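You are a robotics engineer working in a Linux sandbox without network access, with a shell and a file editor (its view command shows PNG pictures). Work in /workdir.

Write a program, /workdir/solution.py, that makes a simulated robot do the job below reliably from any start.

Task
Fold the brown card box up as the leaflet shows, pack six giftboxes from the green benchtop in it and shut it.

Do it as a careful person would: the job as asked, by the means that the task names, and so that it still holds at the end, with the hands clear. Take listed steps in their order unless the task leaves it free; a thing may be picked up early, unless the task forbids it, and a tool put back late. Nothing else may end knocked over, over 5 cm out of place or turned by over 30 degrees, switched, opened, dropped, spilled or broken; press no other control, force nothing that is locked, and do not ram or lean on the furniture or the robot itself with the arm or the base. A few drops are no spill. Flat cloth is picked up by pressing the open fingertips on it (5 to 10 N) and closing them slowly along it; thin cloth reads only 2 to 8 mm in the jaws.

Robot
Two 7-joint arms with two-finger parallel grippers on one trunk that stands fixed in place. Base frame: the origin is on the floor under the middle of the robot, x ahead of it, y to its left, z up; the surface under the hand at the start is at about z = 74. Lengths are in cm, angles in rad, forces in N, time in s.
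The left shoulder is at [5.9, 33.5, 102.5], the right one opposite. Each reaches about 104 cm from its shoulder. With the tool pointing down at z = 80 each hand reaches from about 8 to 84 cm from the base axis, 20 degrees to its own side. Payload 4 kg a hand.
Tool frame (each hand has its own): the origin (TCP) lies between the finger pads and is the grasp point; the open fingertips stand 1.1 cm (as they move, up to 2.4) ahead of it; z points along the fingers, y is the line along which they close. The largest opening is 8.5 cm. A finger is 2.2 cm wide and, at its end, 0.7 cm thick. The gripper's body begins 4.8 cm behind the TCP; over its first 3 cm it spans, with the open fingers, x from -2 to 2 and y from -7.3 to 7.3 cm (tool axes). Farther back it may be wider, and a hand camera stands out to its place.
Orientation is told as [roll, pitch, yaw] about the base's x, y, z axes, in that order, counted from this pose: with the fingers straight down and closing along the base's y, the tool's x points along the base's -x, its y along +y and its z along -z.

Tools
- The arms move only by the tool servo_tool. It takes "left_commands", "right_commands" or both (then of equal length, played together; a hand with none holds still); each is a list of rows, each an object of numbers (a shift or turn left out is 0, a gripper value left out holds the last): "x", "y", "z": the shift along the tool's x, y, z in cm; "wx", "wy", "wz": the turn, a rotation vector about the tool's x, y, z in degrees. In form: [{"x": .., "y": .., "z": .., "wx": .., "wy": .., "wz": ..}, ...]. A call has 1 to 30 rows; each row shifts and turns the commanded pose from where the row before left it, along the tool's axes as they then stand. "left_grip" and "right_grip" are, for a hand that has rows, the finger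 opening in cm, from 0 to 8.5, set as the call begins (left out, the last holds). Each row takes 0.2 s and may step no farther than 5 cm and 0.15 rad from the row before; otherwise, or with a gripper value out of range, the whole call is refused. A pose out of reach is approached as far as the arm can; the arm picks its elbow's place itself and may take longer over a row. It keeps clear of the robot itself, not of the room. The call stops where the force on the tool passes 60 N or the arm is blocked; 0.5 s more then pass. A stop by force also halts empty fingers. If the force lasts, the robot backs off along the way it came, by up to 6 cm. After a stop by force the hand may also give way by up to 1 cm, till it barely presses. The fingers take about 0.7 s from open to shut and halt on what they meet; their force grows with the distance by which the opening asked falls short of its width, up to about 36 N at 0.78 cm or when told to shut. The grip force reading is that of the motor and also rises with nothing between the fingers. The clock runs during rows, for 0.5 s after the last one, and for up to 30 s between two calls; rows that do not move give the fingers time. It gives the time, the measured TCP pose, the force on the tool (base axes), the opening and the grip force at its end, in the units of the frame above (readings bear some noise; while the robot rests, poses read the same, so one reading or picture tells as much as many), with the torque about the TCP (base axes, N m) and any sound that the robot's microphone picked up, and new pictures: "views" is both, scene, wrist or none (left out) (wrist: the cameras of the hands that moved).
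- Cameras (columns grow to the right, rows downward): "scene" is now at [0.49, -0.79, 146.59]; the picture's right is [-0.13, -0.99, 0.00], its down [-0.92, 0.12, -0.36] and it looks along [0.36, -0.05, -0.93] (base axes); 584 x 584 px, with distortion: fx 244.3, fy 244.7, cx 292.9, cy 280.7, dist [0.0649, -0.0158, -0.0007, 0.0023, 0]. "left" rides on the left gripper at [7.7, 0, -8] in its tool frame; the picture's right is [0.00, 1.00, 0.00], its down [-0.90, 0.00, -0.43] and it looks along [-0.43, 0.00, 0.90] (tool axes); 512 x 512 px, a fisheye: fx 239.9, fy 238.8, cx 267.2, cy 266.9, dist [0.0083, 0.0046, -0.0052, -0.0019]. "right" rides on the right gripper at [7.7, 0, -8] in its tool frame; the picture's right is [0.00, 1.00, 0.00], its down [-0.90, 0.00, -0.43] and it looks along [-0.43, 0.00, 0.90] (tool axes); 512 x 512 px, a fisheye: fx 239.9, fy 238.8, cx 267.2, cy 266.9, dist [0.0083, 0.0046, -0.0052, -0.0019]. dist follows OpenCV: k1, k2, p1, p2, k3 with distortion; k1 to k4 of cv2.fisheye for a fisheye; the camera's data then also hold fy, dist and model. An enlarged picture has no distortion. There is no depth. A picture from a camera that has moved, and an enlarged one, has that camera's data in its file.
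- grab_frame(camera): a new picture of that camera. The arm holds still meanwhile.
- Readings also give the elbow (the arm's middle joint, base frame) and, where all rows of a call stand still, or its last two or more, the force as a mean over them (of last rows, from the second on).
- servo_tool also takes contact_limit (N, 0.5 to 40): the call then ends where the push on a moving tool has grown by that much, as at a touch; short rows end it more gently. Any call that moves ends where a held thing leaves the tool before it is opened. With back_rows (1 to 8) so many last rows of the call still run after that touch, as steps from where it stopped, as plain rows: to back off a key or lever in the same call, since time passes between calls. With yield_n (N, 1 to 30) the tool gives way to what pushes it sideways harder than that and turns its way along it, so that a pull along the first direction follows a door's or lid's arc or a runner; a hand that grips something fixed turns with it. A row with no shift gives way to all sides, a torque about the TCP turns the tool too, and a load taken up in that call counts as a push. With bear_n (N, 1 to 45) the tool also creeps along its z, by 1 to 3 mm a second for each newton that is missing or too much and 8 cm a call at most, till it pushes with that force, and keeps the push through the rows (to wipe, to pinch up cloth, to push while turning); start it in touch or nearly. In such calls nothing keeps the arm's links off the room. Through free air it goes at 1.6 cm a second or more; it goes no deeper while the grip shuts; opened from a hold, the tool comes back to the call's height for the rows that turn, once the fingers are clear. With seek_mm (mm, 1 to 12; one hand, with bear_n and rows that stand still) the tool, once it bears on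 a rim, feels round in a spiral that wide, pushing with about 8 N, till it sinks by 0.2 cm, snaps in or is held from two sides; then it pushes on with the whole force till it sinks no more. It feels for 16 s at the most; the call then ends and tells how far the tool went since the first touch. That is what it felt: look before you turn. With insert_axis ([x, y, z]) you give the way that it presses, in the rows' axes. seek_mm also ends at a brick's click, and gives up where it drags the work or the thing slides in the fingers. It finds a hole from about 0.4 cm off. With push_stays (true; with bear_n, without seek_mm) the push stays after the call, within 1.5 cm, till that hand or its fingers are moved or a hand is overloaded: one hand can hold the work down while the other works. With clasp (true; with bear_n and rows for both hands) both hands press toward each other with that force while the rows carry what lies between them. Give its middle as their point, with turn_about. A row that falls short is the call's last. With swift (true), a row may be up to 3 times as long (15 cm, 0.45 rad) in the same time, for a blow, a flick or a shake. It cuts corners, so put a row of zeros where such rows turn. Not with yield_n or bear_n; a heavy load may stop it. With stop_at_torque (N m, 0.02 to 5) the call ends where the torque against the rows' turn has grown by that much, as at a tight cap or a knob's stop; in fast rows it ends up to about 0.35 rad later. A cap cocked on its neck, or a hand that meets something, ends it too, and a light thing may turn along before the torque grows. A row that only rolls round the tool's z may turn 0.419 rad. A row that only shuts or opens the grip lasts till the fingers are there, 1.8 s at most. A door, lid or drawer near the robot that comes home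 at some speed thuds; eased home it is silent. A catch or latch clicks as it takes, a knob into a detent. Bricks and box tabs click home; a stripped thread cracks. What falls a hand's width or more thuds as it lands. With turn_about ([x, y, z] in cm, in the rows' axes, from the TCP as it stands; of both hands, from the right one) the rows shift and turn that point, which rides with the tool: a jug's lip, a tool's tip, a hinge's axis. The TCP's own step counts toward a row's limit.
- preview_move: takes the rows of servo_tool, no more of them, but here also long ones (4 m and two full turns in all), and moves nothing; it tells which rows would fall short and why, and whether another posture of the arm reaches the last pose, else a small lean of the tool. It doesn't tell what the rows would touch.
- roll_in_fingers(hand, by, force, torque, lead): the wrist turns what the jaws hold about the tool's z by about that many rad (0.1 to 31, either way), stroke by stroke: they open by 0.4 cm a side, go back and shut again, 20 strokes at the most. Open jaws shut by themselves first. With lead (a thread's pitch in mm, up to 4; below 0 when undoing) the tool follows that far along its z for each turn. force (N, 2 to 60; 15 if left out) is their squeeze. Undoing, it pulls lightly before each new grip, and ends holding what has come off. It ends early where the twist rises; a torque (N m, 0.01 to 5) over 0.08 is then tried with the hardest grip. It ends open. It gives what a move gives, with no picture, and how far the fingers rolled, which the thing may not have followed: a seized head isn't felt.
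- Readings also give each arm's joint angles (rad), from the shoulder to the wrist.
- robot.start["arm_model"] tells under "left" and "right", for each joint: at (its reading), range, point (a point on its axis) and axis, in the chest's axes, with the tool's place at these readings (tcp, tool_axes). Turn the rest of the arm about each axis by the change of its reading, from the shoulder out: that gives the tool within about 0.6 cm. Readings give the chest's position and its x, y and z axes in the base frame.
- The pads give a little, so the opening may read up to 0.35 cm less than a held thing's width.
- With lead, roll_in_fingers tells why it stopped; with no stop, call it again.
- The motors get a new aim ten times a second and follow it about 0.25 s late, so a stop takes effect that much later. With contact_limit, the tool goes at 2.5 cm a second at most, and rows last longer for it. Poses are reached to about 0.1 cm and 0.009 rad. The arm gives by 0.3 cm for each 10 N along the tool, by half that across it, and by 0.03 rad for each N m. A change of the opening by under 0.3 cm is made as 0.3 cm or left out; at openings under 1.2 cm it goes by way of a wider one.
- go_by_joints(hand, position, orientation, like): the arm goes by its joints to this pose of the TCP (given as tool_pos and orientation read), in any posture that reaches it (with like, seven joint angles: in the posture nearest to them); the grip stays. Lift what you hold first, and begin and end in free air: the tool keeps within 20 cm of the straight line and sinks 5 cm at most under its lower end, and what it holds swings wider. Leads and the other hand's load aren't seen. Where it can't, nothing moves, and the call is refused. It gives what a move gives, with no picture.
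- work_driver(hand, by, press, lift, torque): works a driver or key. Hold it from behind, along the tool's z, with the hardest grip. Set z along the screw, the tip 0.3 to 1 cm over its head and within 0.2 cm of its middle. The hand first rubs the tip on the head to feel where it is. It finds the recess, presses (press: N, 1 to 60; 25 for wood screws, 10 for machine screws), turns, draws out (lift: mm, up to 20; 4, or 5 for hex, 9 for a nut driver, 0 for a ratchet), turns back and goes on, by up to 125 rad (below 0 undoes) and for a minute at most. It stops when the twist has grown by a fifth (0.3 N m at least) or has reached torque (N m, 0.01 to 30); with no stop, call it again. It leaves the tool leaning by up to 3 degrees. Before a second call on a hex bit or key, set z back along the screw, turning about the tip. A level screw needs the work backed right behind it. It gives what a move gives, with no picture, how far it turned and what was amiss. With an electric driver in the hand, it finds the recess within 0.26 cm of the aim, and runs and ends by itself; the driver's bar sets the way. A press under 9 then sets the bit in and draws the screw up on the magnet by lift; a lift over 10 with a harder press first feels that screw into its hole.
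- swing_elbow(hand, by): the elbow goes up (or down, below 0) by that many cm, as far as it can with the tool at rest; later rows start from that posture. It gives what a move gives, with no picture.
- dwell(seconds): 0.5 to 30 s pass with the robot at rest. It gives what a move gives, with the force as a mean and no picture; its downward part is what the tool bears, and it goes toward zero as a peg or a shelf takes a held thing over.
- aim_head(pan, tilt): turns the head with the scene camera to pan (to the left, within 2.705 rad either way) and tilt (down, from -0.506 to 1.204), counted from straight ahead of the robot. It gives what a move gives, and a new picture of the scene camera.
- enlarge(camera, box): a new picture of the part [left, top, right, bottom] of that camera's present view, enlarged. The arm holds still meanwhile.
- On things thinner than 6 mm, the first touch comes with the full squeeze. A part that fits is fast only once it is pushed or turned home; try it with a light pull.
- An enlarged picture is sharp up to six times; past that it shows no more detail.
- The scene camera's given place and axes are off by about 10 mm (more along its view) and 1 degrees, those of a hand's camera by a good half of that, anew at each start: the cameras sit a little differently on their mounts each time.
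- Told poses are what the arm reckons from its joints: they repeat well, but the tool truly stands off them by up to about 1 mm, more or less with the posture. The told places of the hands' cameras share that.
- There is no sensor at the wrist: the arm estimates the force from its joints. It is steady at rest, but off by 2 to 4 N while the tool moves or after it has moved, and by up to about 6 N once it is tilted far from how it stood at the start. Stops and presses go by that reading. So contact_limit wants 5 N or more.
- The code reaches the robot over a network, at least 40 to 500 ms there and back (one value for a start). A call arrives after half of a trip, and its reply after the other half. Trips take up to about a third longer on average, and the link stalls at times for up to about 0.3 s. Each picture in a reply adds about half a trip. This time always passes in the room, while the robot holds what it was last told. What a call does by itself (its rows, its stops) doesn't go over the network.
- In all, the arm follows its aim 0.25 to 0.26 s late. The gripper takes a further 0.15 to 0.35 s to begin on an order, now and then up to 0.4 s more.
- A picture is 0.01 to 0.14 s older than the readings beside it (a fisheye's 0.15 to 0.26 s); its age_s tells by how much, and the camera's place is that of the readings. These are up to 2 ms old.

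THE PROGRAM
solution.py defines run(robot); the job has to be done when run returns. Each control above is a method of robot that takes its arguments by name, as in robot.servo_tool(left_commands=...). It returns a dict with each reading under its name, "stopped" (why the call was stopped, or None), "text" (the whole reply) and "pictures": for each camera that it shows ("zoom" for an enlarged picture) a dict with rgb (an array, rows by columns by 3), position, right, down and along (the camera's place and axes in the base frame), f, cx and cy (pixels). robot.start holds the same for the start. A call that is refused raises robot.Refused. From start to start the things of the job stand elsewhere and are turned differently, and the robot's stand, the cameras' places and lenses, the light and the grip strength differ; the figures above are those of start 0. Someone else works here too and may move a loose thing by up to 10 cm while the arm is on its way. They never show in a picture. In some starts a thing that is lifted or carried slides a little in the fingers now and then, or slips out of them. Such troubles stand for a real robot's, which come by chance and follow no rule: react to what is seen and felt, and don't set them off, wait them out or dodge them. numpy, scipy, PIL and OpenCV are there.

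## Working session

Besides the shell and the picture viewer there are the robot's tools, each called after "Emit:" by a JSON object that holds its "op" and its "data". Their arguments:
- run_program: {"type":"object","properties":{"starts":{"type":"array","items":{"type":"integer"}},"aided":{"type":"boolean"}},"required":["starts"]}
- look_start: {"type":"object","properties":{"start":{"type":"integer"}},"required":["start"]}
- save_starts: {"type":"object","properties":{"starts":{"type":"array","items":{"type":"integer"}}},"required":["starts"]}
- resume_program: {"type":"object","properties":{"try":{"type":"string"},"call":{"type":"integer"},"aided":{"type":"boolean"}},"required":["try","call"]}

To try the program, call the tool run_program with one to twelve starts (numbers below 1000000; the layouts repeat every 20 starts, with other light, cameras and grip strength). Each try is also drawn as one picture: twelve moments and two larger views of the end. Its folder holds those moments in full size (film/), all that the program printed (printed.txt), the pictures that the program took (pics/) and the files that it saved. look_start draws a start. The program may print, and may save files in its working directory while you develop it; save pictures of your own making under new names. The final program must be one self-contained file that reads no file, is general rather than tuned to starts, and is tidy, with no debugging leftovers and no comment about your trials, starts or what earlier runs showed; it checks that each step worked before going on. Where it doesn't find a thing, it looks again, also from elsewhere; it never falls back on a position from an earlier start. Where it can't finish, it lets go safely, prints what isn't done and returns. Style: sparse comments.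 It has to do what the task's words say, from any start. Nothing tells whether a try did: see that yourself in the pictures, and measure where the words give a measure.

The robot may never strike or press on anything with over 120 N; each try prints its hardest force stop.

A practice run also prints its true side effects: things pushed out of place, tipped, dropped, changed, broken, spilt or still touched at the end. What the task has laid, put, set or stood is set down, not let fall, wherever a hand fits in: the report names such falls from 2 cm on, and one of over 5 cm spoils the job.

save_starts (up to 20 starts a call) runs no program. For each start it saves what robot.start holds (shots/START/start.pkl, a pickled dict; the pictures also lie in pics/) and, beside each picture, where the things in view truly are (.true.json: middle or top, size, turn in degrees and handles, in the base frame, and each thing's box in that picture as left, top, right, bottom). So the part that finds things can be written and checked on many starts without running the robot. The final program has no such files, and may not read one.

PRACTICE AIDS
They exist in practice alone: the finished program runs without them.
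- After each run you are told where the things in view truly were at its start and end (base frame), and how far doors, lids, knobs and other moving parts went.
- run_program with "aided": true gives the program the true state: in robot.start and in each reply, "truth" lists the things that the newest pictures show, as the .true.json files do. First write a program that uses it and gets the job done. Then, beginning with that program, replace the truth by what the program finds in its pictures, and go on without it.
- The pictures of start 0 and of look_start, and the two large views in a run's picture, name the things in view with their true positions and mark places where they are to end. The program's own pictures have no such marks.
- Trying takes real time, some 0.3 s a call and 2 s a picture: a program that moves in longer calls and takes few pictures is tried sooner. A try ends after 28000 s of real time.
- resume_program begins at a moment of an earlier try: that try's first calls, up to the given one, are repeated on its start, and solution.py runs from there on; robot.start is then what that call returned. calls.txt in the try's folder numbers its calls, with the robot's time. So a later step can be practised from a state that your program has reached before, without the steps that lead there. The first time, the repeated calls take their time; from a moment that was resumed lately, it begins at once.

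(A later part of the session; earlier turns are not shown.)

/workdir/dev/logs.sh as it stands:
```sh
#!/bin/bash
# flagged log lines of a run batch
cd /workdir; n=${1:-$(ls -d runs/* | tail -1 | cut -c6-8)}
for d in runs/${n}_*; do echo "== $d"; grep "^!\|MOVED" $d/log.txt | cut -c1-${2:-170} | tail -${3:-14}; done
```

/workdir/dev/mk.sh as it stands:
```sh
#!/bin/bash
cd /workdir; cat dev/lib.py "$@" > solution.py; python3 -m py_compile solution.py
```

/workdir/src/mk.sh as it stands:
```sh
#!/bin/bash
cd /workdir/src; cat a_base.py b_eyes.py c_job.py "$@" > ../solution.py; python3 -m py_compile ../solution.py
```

Emit:
{"op": "run_program", "data": {"starts": [3,7,39,32,34,29,30,38], "aided": true}}

```text
start 3: the program ran to its end; ended at 775 s after 393 calls; force stops 0; side effects: none; picture: runs/062_start3/film.png
truly, at the start (base frame, cm): brown card box middle [51.9, -7.4, 74.1], turned -101.0 degrees; giftbox middle [49.1, 14.9, 74.8], turned -68.0 degrees; brown card box inside top [52.1, -7.4, 74.3], turned -101.0 degrees; giftbox middle [68.2, 7.6, 74.8], turned -95.0 degrees; giftbox middle [38.8, 15.4, 74.8], turned -97.0 degrees; giftbox middle [61.5, -26.5, 74.8], turned -87.0 degrees; giftbox middle [46.7, -25.7, 74.8], turned -110.0 degrees; giftbox middle [57.7, -32.7, 74.8], turned -94.0 degrees; brown card box left side middle [54.1, 4.5, 74.1], turned to 0.0 degrees (shut 90.0, open 0.0); brown card box left front ear middle [45.0, 6.2, 74.1], turned to 0.0 degrees (shut 90.0, open 0.0); brown card box left back ear middle [63.0, 2.9, 74.1], turned to 0.0 degrees (shut 90.0, open 0.0); brown card box front wall middle [42.9, -5.7, 74.1], turned to -0.0 degrees (shut 90.0, open 0.0); brown card box wall top middle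 [40.7, -5.3, 74.1], turned to -0.0 degrees (shut 90.0, open 0.0); brown card box back wall middle [60.9, -9.0, 74.1], turned to -0.0 degrees (shut 90.0, open 0.0); brown card box left lid wing middle [71.6, 0.3, 74.1], turned to 0.0 degrees (shut 90.0, open 0.0); brown card box inner wall middle [38.5, -4.9, 74.1], turned to 0.0 degrees (shut 90.0, open 0.0)
truly, at the end (base frame, cm): brown card box inside top [49.0, -7.3, 74.3], turned -99.0 degrees; brown card box right lid wing middle [47.8, -16.8, 76.4], turned to 93.8 degrees (shut 90.0, open 0.0); brown card box right side middle [47.2, -17.3, 76.1], turned to 89.8 degrees (shut 90.0, open 0.0); brown card box left lid wing middle [50.8, 2.2, 76.4], turned to 94.6 degrees (shut 90.0, open 0.0); brown card box left side middle [50.4, 2.8, 76.1], turned to 90.0 degrees (shut 90.0, open 0.0); brown card box lid middle [49.5, -7.3, 77.9], turned to 94.6 degrees (shut 90.0, open 0.0); brown card box back wall middle [56.0, -8.4, 76.1], turned to 86.9 degrees (shut 90.0, open 0.0); brown card box wall top middle [42.0, -6.1, 78.0], turned to 92.0 degrees (shut 90.0, open 0.0); brown card box lid flap middle [42.8, -6.3, 76.2], turned to 84.7 degrees (shut 90.0, open 0.0); brown card box inner wall middle [42.4, -6.2, 76.1], turned to 87.0 degrees (shut 90.0, open 0.0); brown card box front wall middle [41.7, -6.1, 76.1], turned to 89.2 degrees (shut 90.0, open 0.0); green earring card middle [51.9, -48.4, 77.5], turned -90.0 degrees; yellow earring card middle [57.7, -48.4, 77.5], turned -90.0 degrees; yellow earring card middle [63.5, -48.4, 77.5], turned -90.0 degrees; red earring card middle [51.9, -55.0, 77.5], turned -90.0 degrees; green earring card middle [57.7, -55.0, 77.5], turned -90.0 degrees
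truly, parts that move: brown card box left side turns from 90 (shut) to 0 (open) degrees: 0 at the start, 0 to 150.2 on the way, 90 at the end; brown card box left front ear turns from 90 (shut) to 0 (open) degrees: 0 at the start, -44 to 153.5 on the way, 89.5 at the end; brown card box left back ear turns from 90 (shut) to 0 (open) degrees: 0 at the start, -44 to 150.5 on the way, 89.3 at the end; brown card box front wall turns from 90 (shut) to 0 (open) degrees: -0 at the start, -0 to 90.7 on the way, 89.2 at the end; brown card box wall top turns from 90 (shut) to 0 (open) degrees: -0 at the start, -0 to 98.3 on the way, 92 at the end; brown card box back wall turns from 90 (shut) to 0 (open) degrees: -0 at the start, -0.6 to 90.6 on the way, 86.9 at the end; brown card box left lid wing turns from 90 (shut) to 0 (open) degrees: 0 at the start, 0 to 160.6 on the way, 94.6 at the end; brown card box inner wall turns from 90 (shut) to 0 (open) degrees: 0 at the start, 0 to 106.3 on the way, 87 at the end

start 7: the program ran to its end; ended at 743 s after 368 calls; force stops 0; side effects: none; picture: runs/062_start7/film.png
truly, at the start (base frame, cm): brown card box middle [43.0, 8.8, 74.1], turned -80.0 degrees; giftbox middle [39.7, 29.8, 74.8], turned -84.0 degrees; brown card box inside top [43.2, 8.8, 74.3], turned -80.0 degrees; giftbox middle [34.9, -15.5, 74.8], turned -103.0 degrees; giftbox middle [60.5, -8.2, 74.8], turned -106.0 degrees; giftbox middle [44.5, -21.3, 74.8], turned -107.0 degrees; giftbox middle [48.9, 32.5, 74.8], turned -73.0 degrees; giftbox middle [28.8, 28.6, 74.8], turned -114.0 degrees; brown card box left back ear middle [49.9, 22.2, 74.1], turned to 0.0 degrees (shut 90.0, open 0.0); brown card box left lid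 wing middle [58.8, 22.8, 74.1], turned to 0.0 degrees (shut 90.0, open 0.0); brown card box right back ear middle [53.9, -1.6, 74.1], turned to 0.0 degrees (shut 90.0, open 0.0); brown card box right side middle [45.0, -3.2, 74.1], turned to 0.0 degrees (shut 90.0, open 0.0); brown card box left side middle [41.0, 20.7, 74.1], turned to 0.0 degrees (shut 90.0, open 0.0); yellow earring card middle [53.4, -38.4, 77.5], turned -90.0 degrees; yellow earring card middle [47.6, -38.4, 77.5], turned -90.0 degrees; brown card box right lid wing middle [62.6, 0.8, 74.1], turned to 0.0 degrees (shut 90.0, open 0.0)
truly, at the end (base frame, cm): brown card box inside top [42.0, 8.4, 74.3], turned -79.0 degrees; brown card box left lid wing middle [40.5, 17.9, 76.4], turned to 93.6 degrees (shut 90.0, open 0.0); brown card box left side middle [40.0, 18.3, 76.1], turned to 89.5 degrees (shut 90.0, open 0.0); brown card box right lid wing middle [44.1, -1.0, 76.4], turned to 93.8 degrees (shut 90.0, open 0.0); brown card box right side middle [43.7, -1.7, 76.1], turned to 89.9 degrees (shut 90.0, open 0.0); brown card box lid middle [42.5, 8.5, 77.9], turned to 94.7 degrees (shut 90.0, open 0.0); brown card box back wall middle [49.0, 9.7, 76.1], turned to 86.9 degrees (shut 90.0, open 0.0); brown card box wall top middle [35.1, 7.1, 78.0], turned to 93.4 degrees (shut 90.0, open 0.0); brown card box lid flap middle [35.9, 7.2, 76.2], turned to 84.6 degrees (shut 90.0, open 0.0); brown card box inner wall middle [35.5, 7.1, 76.1], turned to 85.5 degrees (shut 90.0, open 0.0); brown card box front wall middle [34.8, 7.0, 76.1], turned to 89.2 degrees (shut 90.0, open 0.0); yellow earring card middle [47.6, -38.4, 77.5], turned -90.0 degrees; yellow earring card middle [53.4, -38.4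, 77.5], turned -90.0 degrees; green earring card middle [41.8, -38.4, 77.5], turned -90.0 degrees; leaflet middle [80.7, 8.4, 87.3], turned -84.0 degrees; green earring card middle [47.6, -45.0, 77.5], turned -90.0 degrees
truly, parts that move: brown card box left back ear turns from 90 (shut) to 0 (open) degrees: 0 at the start, -39.1 to 152.7 on the way, 89.2 at the end; brown card box left lid wing turns from 90 (shut) to 0 (open) degrees: 0 at the start, 0 to 159 on the way, 93.6 at the end; brown card box right back ear turns from 90 (shut) to 0 (open) degrees: 0 at the start, -40.7 to 153 on the way, 89.3 at the end; brown card box right side turns from 90 (shut) to 0 (open) degrees: 0 at the start, 0 to 149.4 on the way, 89.9 at the end; brown card box left side turns from 90 (shut) to 0 (open) degrees: 0 at the start, 0 to 149 on the way, 89.5 at the end; brown card box right lid wing turns from 90 (shut) to 0 (open) degrees: 0 at the start, 0 to 159.5 on the way, 93.8 at the end; brown card box left front ear turns from 90 (shut) to 0 (open) degrees: 0 at the start, -39.1 to 154 on the way, 89.5 at the end; brown card box back wall turns from 90 (shut) to 0 (open) degrees: -0 at the start, -0.6 to 90.6 on the way, 86.9 at the end

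start 39: the program ran to its end; ended at 732 s after 386 calls; force stops 0; side effects: none; picture: runs/062_start39/film.png
truly, at the start (base frame, cm): brown card box middle [35.1, -9.0, 74.1], turned -103.0 degrees; giftbox middle [24.9, 11.6, 74.8], turned -61.0 degrees; brown card box inside top [35.2, -9.1, 74.3], turned -103.0 degrees; giftbox middle [40.9, -28.8, 74.8], turned -102.0 degrees; giftbox middle [33.0, 11.1, 74.8], turned -58.0 degrees; giftbox middle [34.2, -36.1, 74.8], turned -103.0 degrees; giftbox middle [43.6, 10.9, 74.8], turned -55.0 degrees; giftbox middle [26.5, -27.2, 74.8], turned -48.0 degrees; brown card box left back ear middle [46.5, 0.8, 74.1], turned to 0.0 degrees (shut 90.0, open 0.0); brown card box left side middle [37.7, 2.8, 74.1], turned to 0.0 degrees (shut 90.0, open 0.0); yellow earring card middle [48.5, -53.4, 77.5], turned -90.0 degrees; brown card box right lid wing middle [50.2, -23.9, 74.1], turned to 0.0 degrees (shut 90.0, open 0.0); brown card box left lid wing middle [55.0, -2.1, 74.1], turned to 0.0 degrees (shut 90.0, open 0.0); yellow earring card middle [42.7, -53.4, 77.5], turned -90.0 degrees; brown card box right back ear middle [41.2, -22.8, 74.1], turned to 0.0 degrees (shut 90.0, open 0.0); brown card box back wall middle [44.0, -11.0, 74.1], turned to -0.0 degrees (shut 90.0, open 0.0)
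truly, at the end (base frame, cm): brown card box inside top [34.2, -8.6, 74.3], turned -102.0 degrees; brown card box right lid wing middle [32.5, -18.0, 76.4], turned to 94.0 degrees (shut 90.0, open 0.0); brown card box right side middle [31.8, -18.4, 76.1], turned to 89.9 degrees (shut 90.0, open 0.0); brown card box left lid wing middle [36.5, 0.8, 76.4], turned to 93.1 degrees (shut 90.0, open 0.0); brown card box left side middle [36.1, 1.4, 76.1], turned to 89.7 degrees (shut 90.0, open 0.0); brown card box lid middle [34.7, -8.7, 77.8], turned to 95.1 degrees (shut 90.0, open 0.0); brown card box back wall middle [41.1, -10.1, 76.1], turned to 86.9 degrees (shut 90.0, open 0.0); brown card box wall top middle [27.3, -7.1, 78.0], turned to 93.8 degrees (shut 90.0, open 0.0); brown card box lid flap middle [28.1, -7.2, 76.0], turned to 84.2 degrees (shut 90.0, open 0.0); brown card box inner wall middle [27.7, -7.1, 76.1], turned to 85.2 degrees (shut 90.0, open 0.0); brown card box front wall middle [27.0, -7.0, 76.1], turned to 89.2 degrees (shut 90.0, open 0.0); green earring card middle [36.9, -53.4, 77.5], turned -90.0 degrees; yellow earring card middle [42.7, -53.4, 77.5], turned -90.0 degrees; yellow earring card middle [48.5, -53.4, 77.5], turned -90.0 degrees; red earring card middle [36.9, -60.0, 77.5], turned -90.0 degrees; green earring card middle [42.7, -60.0, 77.5], turned -90.0 degrees
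truly, parts that move: brown card box left back ear turns from 90 (shut) to 0 (open) degrees: 0 at the start, -43.6 to 151.4 on the way, 89.3 at the end; brown card box left side turns from 90 (shut) to 0 (open) degrees: 0 at the start, 0 to 150.1 on the way, 89.7 at the end; brown card box right lid wing turns from 90 (shut) to 0 (open) degrees: 0 at the start, 0 to 159.9 on the way, 94 at the end; brown card box left lid wing turns from 90 (shut) to 0 (open) degrees: 0 at the start, 0 to 158 on the way, 93.1 at the end; brown card box right back ear turns from 90 (shut) to 0 (open) degrees: 0 at the start, -29.5 to 152.5 on the way, 89.3 at the end; brown card box back wall turns from 90 (shut) to 0 (open) degrees: -0 at the start, -0.5 to 90.6 on the way, 86.9 at the end; brown card box left front ear turns from 90 (shut) to 0 (open) degrees: 0 at the start, -43.6 to 153 on the way, 89.5 at the end; brown card box lid turns from 90 (shut) to 0 (open) degrees: 0 at the start, -0.3 to 95.1 on the way, 95.1 at the end

start 32: the program ran to its end; ended at 813 s after 399 calls; force stops 0; side effects: none; picture: runs/062_start32/film.png
truly, at the start (base frame, cm): brown card box middle [50.3, 2.7, 74.1], turned -105.0 degrees; giftbox middle [45.8, 27.0, 74.8], turned -107.0 degrees; brown card box inside top [50.5, 2.7, 74.3], turned -105.0 degrees; giftbox middle [56.3, -20.8, 74.8], turned -85.0 degrees; giftbox middle [54.1, 21.9, 74.8], turned -96.0 degrees; giftbox middle [47.2, -25.0, 74.8], turned -77.0 degrees; giftbox middle [67.4, 23.9, 74.8], turned -66.0 degrees; giftbox middle [38.9, -20.4, 74.8], turned -58.0 degrees; brown card box right back ear middle [55.9, -11.3, 74.1], turned to 0.0 degrees (shut 90.0, open 0.0); brown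 card box right side middle [47.2, -9.0, 74.1], turned to 0.0 degrees (shut 90.0, open 0.0); green earring card middle [51.9, -43.4, 77.5], turned -90.0 degrees; brown card box right lid wing middle [64.8, -12.8, 74.1], turned to 0.0 degrees (shut 90.0, open 0.0); yellow earring card middle [57.7, -43.4, 77.5], turned -90.0 degrees; brown card box right front ear middle [38.2, -6.5, 74.1], turned to 0.0 degrees (shut 90.0, open 0.0); brown card box left front ear middle [44.6, 16.8, 74.1], turned to 0.0 degrees (shut 90.0, open 0.0); yellow earring card middle [63.5, -43.4, 77.5], turned -90.0 degrees
truly, at the end (base frame, cm): brown card box inside top [45.9, 4.1, 74.3], turned -105.0 degrees; brown card box right lid wing middle [43.7, -5.3, 76.3], turned to 93.8 degrees (shut 90.0, open 0.0); brown card box right side middle [43.1, -5.7, 76.1], turned to 90.0 degrees (shut 90.0, open 0.0); brown card box left lid wing middle [48.7, 13.3, 76.3], turned to 92.7 degrees (shut 90.0, open 0.0); brown card box left side middle [48.4, 14.0, 76.1], turned to 89.7 degrees (shut 90.0, open 0.0); brown card box lid middle [46.4, 4.0, 77.7], turned to 95.6 degrees (shut 90.0, open 0.0); brown card box back wall middle [52.7, 2.2, 76.1], turned to 86.9 degrees (shut 90.0, open 0.0); brown card box wall top middle [39.1, 5.9, 78.1], turned to 88.7 degrees (shut 90.0, open 0.0); brown card box lid flap middle [39.9, 5.7, 75.9], turned to 83.7 degrees (shut 90.0, open 0.0); brown card box inner wall middle [39.5, 5.8, 76.2], turned to 90.2 degrees (shut 90.0, open 0.0); brown card box front wall middle [38.8, 6.0, 76.1], turned to 89.2 degrees (shut 90.0, open 0.0); green earring card middle [51.9, -43.4, 77.5], turned -90.0 degrees; yellow earring card middle [57.7, -43.4,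 77.5], turned -90.0 degrees; yellow earring card middle [63.5, -43.4, 77.5], turned -90.0 degrees; red earring card middle [51.9, -50.0, 77.5], turned -90.0 degrees; green earring card middle [57.7, -50.0, 77.5], turned -90.0 degrees
truly, parts that move: brown card box right back ear turns from 90 (shut) to 0 (open) degrees: 0 at the start, -46 to 154.4 on the way, 89.3 at the end; brown card box right side turns from 90 (shut) to 0 (open) degrees: 0 at the start, 0 to 150.7 on the way, 90 at the end; brown card box right lid wing turns from 90 (shut) to 0 (open) degrees: 0 at the start, 0 to 159.6 on the way, 93.8 at the end; brown card box right front ear turns from 90 (shut) to 0 (open) degrees: 0 at the start, -46.1 to 154.9 on the way, 89.5 at the end; brown card box left front ear turns from 90 (shut) to 0 (open) degrees: 0 at the start, -27.9 to 151.3 on the way, 89.5 at the end; brown card box left back ear turns from 90 (shut) to 0 (open) degrees: 0 at the start, -27.9 to 153.5 on the way, 89.3 at the end; brown card box left lid wing turns from 90 (shut) to 0 (open) degrees: 0 at the start, 0 to 159.8 on the way, 92.7 at the end; brown card box left side turns from 90 (shut) to 0 (open) degrees: 0 at the start, 0 to 146.3 on the way, 89.7 at the end

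start 34: the program ran to its end; ended at 681 s after 364 calls; force stops 0; side effects: none; picture: runs/062_start34/film.png
truly, at the start (base frame, cm): brown card box middle [53.5, 8.0, 74.1], turned -99.0 degrees; giftbox middle [42.2, -9.6, 74.8], turned -98.0 degrees; brown card box inside top [53.7, 8.0, 74.3], turned -99.0 degrees; giftbox middle [46.6, 27.7, 74.8], turned -105.0 degrees; giftbox middle [64.0, -12.4, 74.8], turned -109.0 degrees; giftbox middle [60.9, 26.4, 74.8], turned -105.0 degrees; giftbox middle [54.0, -13.1, 74.8], turned -102.0 degrees; giftbox middle [41.9, 35.6, 74.8], turned -126.0 degrees; brown card box left front ear middle [46.2, 21.4, 74.1], turned to 0.0 degrees (shut 90.0, open 0.0); brown card box left side middle [55.4, 20.0, 74.1], turned to 0.0 degrees (shut 90.0, open 0.0); brown card box right front ear middle [42.5, -2.5, 74.1], turned to 0.0 degrees (shut 90.0, open 0.0); brown card box right side middle [51.6, -4.0, 74.1], turned to 0.0 degrees (shut 90.0, open 0.0); brown card box front wall middle [44.5, 9.4, 74.1], turned to -0.0 degrees (shut 90.0, open 0.0); brown card box wall top middle [42.2, 9.8, 74.1], turned to -0.0 degrees (shut 90.0, open 0.0); brown card box inner wall middle [40.0, 10.1, 74.1], turned to 0.0 degrees (shut 90.0, open 0.0); brown card box left back ear middle [64.3, 18.6, 74.1], turned to 0.0 degrees (shut 90.0, open 0.0)
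truly, at the end (base frame, cm): brown card box inside top [45.9, 8.6, 74.3], turned -98.0 degrees; brown card box left lid wing middle [47.5, 18.1, 76.3], turned to 93.7 degrees (shut 90.0, open 0.0); brown card box left side middle [47.1, 18.7, 76.1], turned to 89.5 degrees (shut 90.0, open 0.0); brown card box right lid wing middle [44.9, -0.9, 76.3], turned to 93.4 degrees (shut 90.0, open 0.0); brown card box right side middle [44.3, -1.4, 76.1], turned to 90.3 degrees (shut 90.0, open 0.0); brown card box lid middle [46.4, 8.6, 77.8], turned to 95.2 degrees (shut 90.0, open 0.0); brown card box back wall middle [52.9, 7.7, 76.1], turned to 86.9 degrees (shut 90.0, open 0.0); brown card box wall top middle [38.9, 9.6, 78.1], turned to 89.5 degrees (shut 90.0, open 0.0); brown card box lid flap middle [39.7, 9.5, 76.0], turned to 84.1 degrees (shut 90.0, open 0.0); brown card box inner wall middle [39.3, 9.5, 76.1], turned to 89.4 degrees (shut 90.0, open 0.0); brown card box front wall middle [38.6, 9.6, 76.1], turned to 89.2 degrees (shut 90.0, open 0.0); green earring card middle [51.8, -33.4, 77.5], turned -90.0 degrees; yellow earring card middle [57.6, -33.4, 77.5], turned -90.0 degrees; yellow earring card middle [63.4, -33.4, 77.5], turned -90.0 degrees; red earring card middle [51.8, -40.0, 77.5], turned -90.0 degrees; green earring card middle [57.6, -40.0, 77.5], turned -90.0 degrees
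truly, parts that move: brown card box left front ear turns from 90 (shut) to 0 (open) degrees: 0 at the start, -37.1 to 154.8 on the way, 89.5 at the end; brown card box left side turns from 90 (shut) to 0 (open) degrees: 0 at the start, 0 to 148.5 on the way, 89.5 at the end; brown card box right front ear turns from 90 (shut) to 0 (open) degrees: 0 at the start, -32.5 to 153.7 on the way, 89.5 at the end; brown card box right side turns from 90 (shut) to 0 (open) degrees: 0 at the start, 0 to 147.4 on the way, 90.3 at the end; brown card box front wall turns from 90 (shut) to 0 (open) degrees: -0 at the start, -0 to 90.7 on the way, 89.2 at the end; brown card box wall top turns from 90 (shut) to 0 (open) degrees: -0 at the start, -0 to 98.2 on the way, 89.5 at the end; brown card box inner wall turns from 90 (shut) to 0 (open) degrees: 0 at the start, 0 to 108.6 on the way, 89.4 at the end; brown card box left back ear turns from 90 (shut) to 0 (open) degrees: 0 at the start, -37 to 151 on the way, 89.2 at the end

start 29: the program ran to its end; ended at 708 s after 363 calls; force stops 0; side effects: none; picture: runs/062_start29/film.png
truly, at the start (base frame, cm): brown card box middle [55.6, 6.5, 74.1], turned -94.0 degrees; giftbox middle [68.6, -12.1, 74.8], turned -89.0 degrees; brown card box inside top [55.8, 6.5, 74.3], turned -94.0 degrees; giftbox middle [53.2, 30.7, 74.8], turned -97.0 degrees; giftbox middle [38.5, 25.6, 74.8], turned -114.0 degrees; giftbox middle [43.2, -17.2, 74.8], turned -99.0 degrees; giftbox middle [55.2, -16.3, 74.8], turned -98.0 degrees; giftbox middle [65.4, 30.1, 74.8], turned -76.0 degrees; brown card box left side middle [56.4, 18.6, 74.1], turned to 0.0 degrees (shut 90.0, open 0.0); brown card box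 left front ear middle [47.2, 19.2, 74.1], turned to 0.0 degrees (shut 90.0, open 0.0); brown card box left back ear middle [65.4, 18.0, 74.1], turned to 0.0 degrees (shut 90.0, open 0.0); brown card box right front ear middle [45.6, -4.9, 74.1], turned to 0.0 degrees (shut 90.0, open 0.0); brown card box right side middle [54.8, -5.6, 74.1], turned to 0.0 degrees (shut 90.0, open 0.0); brown card box left lid wing middle [74.3, 16.5, 74.1], turned to 0.0 degrees (shut 90.0, open 0.0); brown card box front wall middle [46.5, 7.1, 74.1], turned to -0.0 degrees (shut 90.0, open 0.0); brown card box wall top middle [44.2, 7.3, 74.1], turned to -0.0 degrees (shut 90.0, open 0.0)
truly, at the end (base frame, cm): brown card box inside top [47.5, 6.5, 74.3], turned -94.0 degrees; brown card box left lid wing middle [48.5, 16.1, 76.3], turned to 93.8 degrees (shut 90.0, open 0.0); brown card box left side middle [48.0, 16.7, 76.1], turned to 89.9 degrees (shut 90.0, open 0.0); brown card box right lid wing middle [47.2, -3.1, 76.3], turned to 93.6 degrees (shut 90.0, open 0.0); brown card box right side middle [46.6, -3.6, 76.1], turned to 90.0 degrees (shut 90.0, open 0.0); brown card box lid middle [48.0, 6.5, 77.8], turned to 95.3 degrees (shut 90.0, open 0.0); brown card box back wall middle [54.6, 6.0, 76.1], turned to 86.9 degrees (shut 90.0, open 0.0); brown card box wall top middle [40.5, 7.0, 78.1], turned to 80.9 degrees (shut 90.0, open 0.0); brown card box lid flap middle [41.3, 7.0, 76.0], turned to 84.1 degrees (shut 90.0, open 0.0); brown card box inner wall middle [40.9, 7.0, 76.2], turned to 97.9 degrees (shut 90.0, open 0.0); brown card box front wall middle [40.2, 7.0, 76.1], turned to 89.3 degrees (shut 90.0, open 0.0); green earring card middle [51.8, -38.4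, 77.5], turned -90.0 degrees; yellow earring card middle [57.6, -38.4, 77.5], turned -90.0 degrees; yellow earring card middle [63.4, -38.4, 77.5], turned -90.0 degrees; red earring card middle [51.9, -45.0, 77.5], turned -90.0 degrees; green earring card middle [57.7, -45.0, 77.5], turned -90.0 degrees
truly, parts that move: brown card box left side turns from 90 (shut) to 0 (open) degrees: 0 at the start, 0 to 146.4 on the way, 89.9 at the end; brown card box left front ear turns from 90 (shut) to 0 (open) degrees: 0 at the start, -27.9 to 151.8 on the way, 89.5 at the end; brown card box left back ear turns from 90 (shut) to 0 (open) degrees: 0 at the start, -27.9 to 151.1 on the way, 89.3 at the end; brown card box right front ear turns from 90 (shut) to 0 (open) degrees: 0 at the start, -41 to 154.5 on the way, 89.5 at the end; brown card box right side turns from 90 (shut) to 0 (open) degrees: 0 at the start, 0 to 149.5 on the way, 90 at the end; brown card box left lid wing turns from 90 (shut) to 0 (open) degrees: 0 at the start, 0 to 159.3 on the way, 93.8 at the end; brown card box front wall turns from 90 (shut) to 0 (open) degrees: -0 at the start, -0 to 90.7 on the way, 89.3 at the end; brown card box wall top turns from 90 (shut) to 0 (open) degrees: -0 at the start, -0 to 97.2 on the way, 80.9 at the end

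start 30: the program ran to its end; ended at 948 s after 441 calls; force stops 0; side effects: none; picture: runs/062_start30/film.png
truly, at the start (base frame, cm): brown card box middle [35.6, -7.8, 74.1], turned -80.0 degrees; giftbox middle [55.7, 16.6, 74.8], turned -110.0 degrees; brown card box inside top [35.8, -7.8, 74.3], turned -80.0 degrees; giftbox middle [36.1, 17.5, 74.8], turned -108.0 degrees; giftbox middle [46.0, -29.6, 74.8], turned -122.0 degrees; giftbox middle [24.4, 9.0, 74.8], turned -95.0 degrees; giftbox middle [37.5, -28.8, 74.8], turned -106.0 degrees; giftbox middle [29.2, -29.6, 74.8], turned -102.0 degrees; brown card box left back ear middle [42.3, 5.7, 74.1], turned to 0.0 degrees (shut 90.0, open 0.0); brown card box left lid wing middle [51.3, 6.4, 74.1], turned to 0.0 degrees (shut 90.0, open 0.0); brown card box right back ear middle [46.7, -18.0, 74.1], turned to 0.0 degrees (shut 90.0, open 0.0); brown card box right side middle [37.8, -19.7, 74.1], turned to 0.0 degrees (shut 90.0, open 0.0); brown card box left side middle [33.4, 4.1, 74.1], turned to 0.0 degrees (shut 90.0, open 0.0); brown card box right lid wing middle [55.3, -15.5, 74.1], turned to 0.0 degrees (shut 90.0, open 0.0); yellow earring card middle [48.5, -48.4, 77.5], turned -90.0 degrees; yellow earring card middle [42.7, -48.4, 77.5], turned -90.0 degrees
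truly, at the end (base frame, cm): brown card box inside top [34.9, -7.2, 74.3], turned -80.0 degrees; brown card box right lid wing middle [36.9, -16.6, 76.4], turned to 93.3 degrees (shut 90.0, open 0.0); brown card box right side middle [36.5, -17.2, 76.1], turned to 89.9 degrees (shut 90.0, open 0.0); brown card box left lid wing middle [33.5, 2.3, 76.4], turned to 92.7 degrees (shut 90.0, open 0.0); brown card box left side middle [32.9, 2.7, 76.1], turned to 90.1 degrees (shut 90.0, open 0.0); brown card box lid middle [35.4, -7.1, 77.8], turned to 95.1 degrees (shut 90.0, open 0.0); brown card box back wall middle [41.9, -6.0, 76.1], turned to 86.9 degrees (shut 90.0, open 0.0); brown card box wall top middle [28.0, -8.4, 78.0], turned to 93.8 degrees (shut 90.0, open 0.0); brown card box lid flap middle [28.8, -8.3, 76.0], turned to 84.2 degrees (shut 90.0, open 0.0); brown card box inner wall middle [28.3, -8.4, 76.1], turned to 85.2 degrees (shut 90.0, open 0.0); brown card box front wall middle [27.6, -8.5, 76.1], turned to 89.2 degrees (shut 90.0, open 0.0); yellow earring card middle [42.7, -48.4, 77.5], turned -90.0 degrees; green earring card middle [36.9, -48.4, 77.5], turned -90.0 degrees; yellow earring card middle [48.5, -48.4, 77.5], turned -90.0 degrees; green earring card middle [42.7, -55.0, 77.5], turned -90.0 degrees; red earring card middle [36.9, -55.0, 77.5], turned -90.0 degrees
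truly, parts that move: brown card box left back ear turns from 90 (shut) to 0 (open) degrees: 0 at the start, -42.3 to 154.3 on the way, 89.3 at the end; brown card box left lid wing turns from 90 (shut) to 0 (open) degrees: 0 at the start, 0 to 157.1 on the way, 92.7 at the end; brown card box right back ear turns from 90 (shut) to 0 (open) degrees: 0 at the start, -53 to 151.5 on the way, 89.3 at the end; brown card box right side turns from 90 (shut) to 0 (open) degrees: 0 at the start, 0 to 152.6 on the way, 89.9 at the end; brown card box left side turns from 90 (shut) to 0 (open) degrees: 0 at the start, 0 to 149.7 on the way, 90.1 at the end; brown card box right lid wing turns from 90 (shut) to 0 (open) degrees: 0 at the start, 0 to 158.2 on the way, 93.3 at the end; brown card box back wall turns from 90 (shut) to 0 (open) degrees: -0 at the start, -0.5 to 90.6 on the way, 86.9 at the end; brown card box lid turns from 90 (shut) to 0 (open) degrees: 0 at the start, -0.3 to 95.1 on the way, 95.1 at the end

start 38: the program ran to its end; ended at 759 s after 379 calls; force stops 0; side effects: none; picture: runs/062_start38/film.png
truly, at the start (base frame, cm): brown card box middle [47.1, -13.1, 74.1], turned -63.0 degrees; giftbox middle [44.7, 10.0, 74.8], turned -57.0 degrees; brown card box inside top [47.2, -13.1, 74.3], turned -63.0 degrees; giftbox middle [68.7, -21.1, 74.8], turned -71.0 degrees; giftbox middle [53.4, 14.2, 74.8], turned -87.0 degrees; giftbox middle [35.4, 4.9, 74.8], turned -74.0 degrees; giftbox middle [44.7, -34.4, 74.8], turned -89.0 degrees; giftbox middle [33.9, -34.0, 74.8], turned -116.0 degrees; brown card box left side middle [41.6, -2.3, 74.1], turned to 0.0 degrees (shut 90.0, open 0.0); brown card box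 left front ear middle [33.3, -6.6, 74.1], turned to 0.0 degrees (shut 90.0, open 0.0); brown card box left back ear middle [49.6, 1.7, 74.1], turned to 0.0 degrees (shut 90.0, open 0.0); brown card box right front ear middle [44.3, -28.1, 74.1], turned to 0.0 degrees (shut 90.0, open 0.0); brown card box right side middle [52.5, -23.9, 74.1], turned to 0.0 degrees (shut 90.0, open 0.0); brown card box front wall middle [38.9, -17.3, 74.1], turned to -0.0 degrees (shut 90.0, open 0.0); brown card box wall top middle [36.9, -18.3, 74.1], turned to -0.0 degrees (shut 90.0, open 0.0); brown card box inner wall middle [34.9, -19.3, 74.1], turned to 0.0 degrees (shut 90.0, open 0.0)
truly, at the end (base frame, cm): brown card box inside top [46.1, -13.4, 74.3], turned -64.0 degrees; brown card box left lid wing middle [42.2, -4.6, 76.4], turned to 93.3 degrees (shut 90.0, open 0.0); brown card box left side middle [41.5, -4.3, 76.1], turned to 89.7 degrees (shut 90.0, open 0.0); brown card box right lid wing middle [50.7, -21.9, 76.4], turned to 92.8 degrees (shut 90.0, open 0.0); brown card box right side middle [50.5, -22.5, 76.1], turned to 90.0 degrees (shut 90.0, open 0.0); brown card box lid middle [46.6, -13.1, 77.8], turned to 94.8 degrees (shut 90.0, open 0.0); brown card box back wall middle [52.5, -10.2, 76.1], turned to 86.9 degrees (shut 90.0, open 0.0); brown card box wall top middle [39.8, -16.5, 78.1], turned to 86.7 degrees (shut 90.0, open 0.0); brown card box lid flap middle [40.6, -16.1, 76.1], turned to 84.5 degrees (shut 90.0, open 0.0); brown card box inner wall middle [40.2, -16.3, 76.2], turned to 92.2 degrees (shut 90.0, open 0.0); brown card box front wall middle [39.5, -16.6, 76.1], turned to 89.2 degrees (shut 90.0, open 0.0); yellow earring card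 middle [58.5, -53.4, 77.5], turned -90.0 degrees; yellow earring card middle [52.7, -53.4, 77.5], turned -90.0 degrees; green earring card middle [46.9, -53.4, 77.5], turned -90.0 degrees; leaflet middle [87.6, -10.0, 87.3], turned -89.0 degrees; red earring card middle [58.5, -60.0, 77.5], turned -90.0 degrees
truly, parts that move: brown card box left side turns from 90 (shut) to 0 (open) degrees: 0 at the start, 0 to 148.3 on the way, 89.7 at the end; brown card box left front ear turns from 90 (shut) to 0 (open) degrees: 0 at the start, -36.3 to 155.2 on the way, 89.5 at the end; brown card box left back ear turns from 90 (shut) to 0 (open) degrees: 0 at the start, -36.2 to 152.4 on the way, 89.3 at the end; brown card box right front ear turns from 90 (shut) to 0 (open) degrees: 0 at the start, -40.1 to 154.1 on the way, 89.5 at the end; brown card box right side turns from 90 (shut) to 0 (open) degrees: 0 at the start, 0 to 149.2 on the way, 90 at the end; brown card box front wall turns from 90 (shut) to 0 (open) degrees: -0 at the start, -0 to 90.6 on the way, 89.2 at the end; brown card box wall top turns from 90 (shut) to 0 (open) degrees: -0 at the start, -0 to 97.8 on the way, 86.7 at the end; brown card box inner wall turns from 90 (shut) to 0 (open) degrees: 0 at the start, 0 to 108.1 on the way, 92.2 at the end
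```

```bash
cd /workdir; dev/logs.sh 062 170 14
```

```text
== runs/062_start29
 [150] look sh0.99 MOVED(-0.4 -0.5)-0 err(-0.0 -0.0)+0.2 front wall=90 | S:88/89 EF:90/90 EB:88/87 
 [230] look sh0.99 MOVED(-0.7 -0.0)-0 err(0.0 -0.1)-0.0 back wall=37(38) lid flap=48(49) | S:?/90 EB:88/88 B:38/0/49 W:95/94 
!DONE 363 calls 1085s S:90/90 EF:90/90 EB:89/89 F:89/81/98 B:87/95/84 W:94/94
== runs/062_start3
!DONE 393 calls 1132s S:90/90 EF:90/90 EB:89/89 F:89/92/87 B:87/95/85 W:95/94
== runs/062_start30
 [9] survey sh0.98 MOVED(0.9 -0.3)+0 err(-0.3 -0.3)+0.4   
!  [291] carry:1116 stopped in row 7 (left hand): the held thing left the tool; the commanded pose is now the measured one
!RETREAT ['pack:1156', 'pack_one:1106', 'carry:1116'] stopped in row 7 (left hand): the held thing left the tool; 
!  [338] carry:1116 stopped in row 6 (right hand): the held thing left the tool; the commanded pose is now the measured one
!RETREAT ['pack:1156', 'pack_one:1106', 'carry:1116'] stopped in row 6 (right hand): the held thing left the tool;
!DONE 441 calls 1412s S:90/90 EF:90/90 EB:89/89 F:89/94/85 B:87/95/84 W:93/93
== runs/062_start32
!RETREAT ['pack:1156', 'pack_one:1103'] missed the giftbox
![355] gifts seen 6 known 6 true 6 1.9@(3 -4 3)
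!DONE 399 calls 1246s S:90/90 EF:90/90 EB:89/89 F:89/89/90 B:87/96/84 W:93/94
== runs/062_start34
!DONE 364 calls 1064s S:90/90 EF:90/90 EB:89/89 F:89/90/89 B:87/95/84 W:94/93
== runs/062_start38
 [9] survey sh0.96 MOVED(0.7 -0.1)-1 err(-0.2 -0.2)-0.8   
!RETREAT ['pack:1156', 'pack_one:1103'] missed the giftbox
!  [331] gift (17 -17 -7) p0 z0.0 room 0.2 slot (-2.4, -5.9)
!DONE 379 calls 1110s S:90/90 EF:90/90 EB:89/89 F:89/87/92 B:87/95/84 W:93/93
== runs/062_start39
 [238] look sh0.99 MOVED(-0.6 -0.3)+0 err(-0.1 -0.2)+0.1 back wall=37(38) lid flap=47(49) | EB:88/88 B:38/0/49 W:94/95 
![276] glance sh0.96 err(-0.3 0.0)+0.3   
!  [281] carry:1116 stopped in row 6 (right hand): the held thing left the tool; the commanded pose is now the measured one
!RETREAT ['pack:1156', 'pack_one:1106', 'carry:1116'] stopped in row 6 (right hand): the held thing left the tool;
!DONE 386 calls 1099s S:90/90 EF:90/90 EB:89/89 F:89/94/85 B:87/95/84 W:93/94
== runs/062_start7
!DONE 368 calls 1123s S:90/90 EF:90/90 EB:89/89 F:89/93/86 B:87/95/85 W:94/94
```

View /workdir/runs/062_start30/film.png

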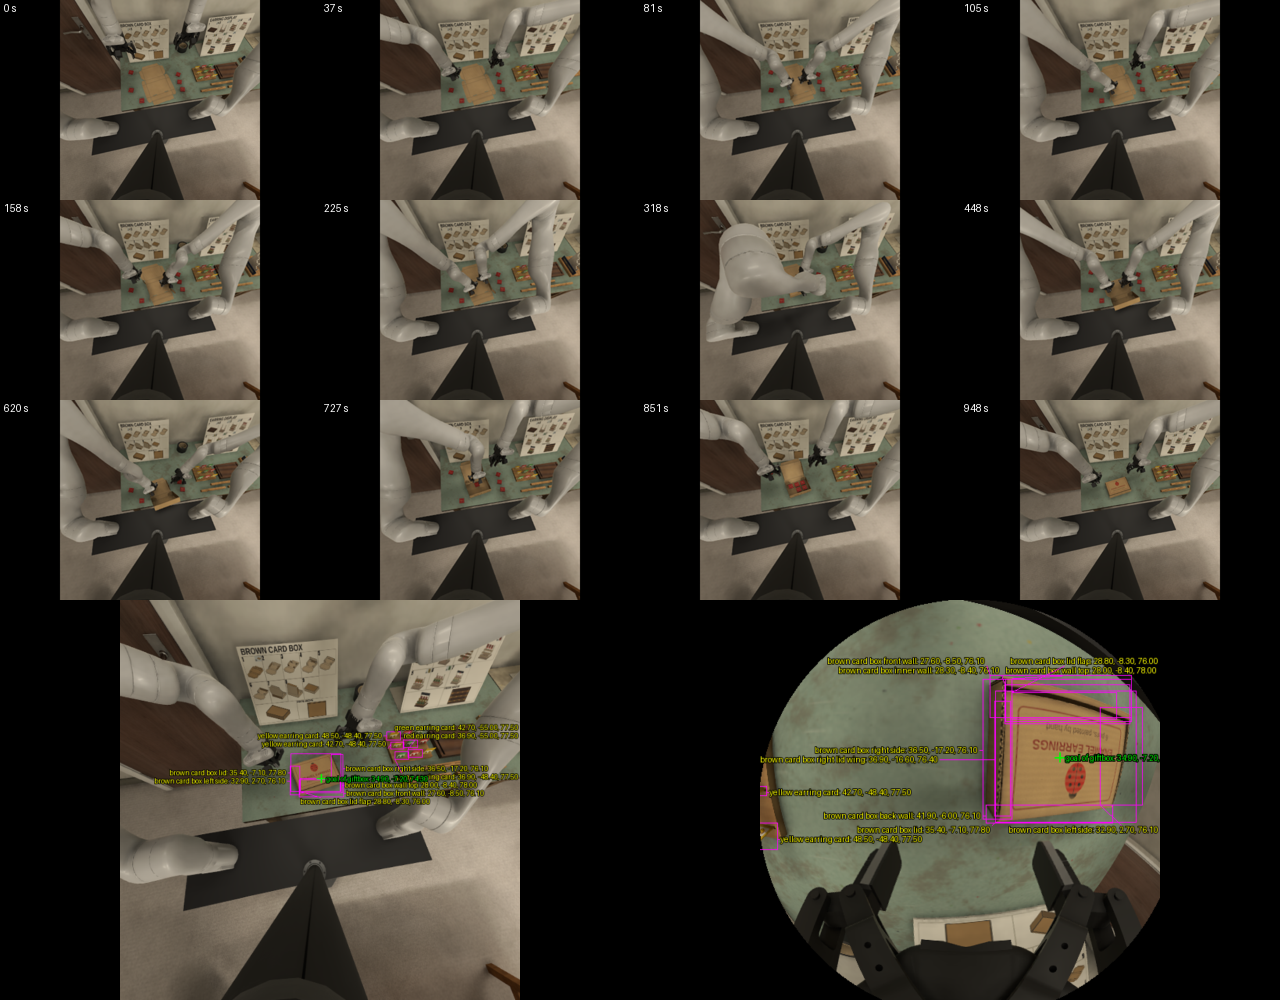

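```bash
cd /workdir; src/mk.sh; cp solution.py dev/final_v1.py; wc -l solution.py; grep -n "truth\|open(\|pickle" solution.py
```

```text
1291 solution.py
```

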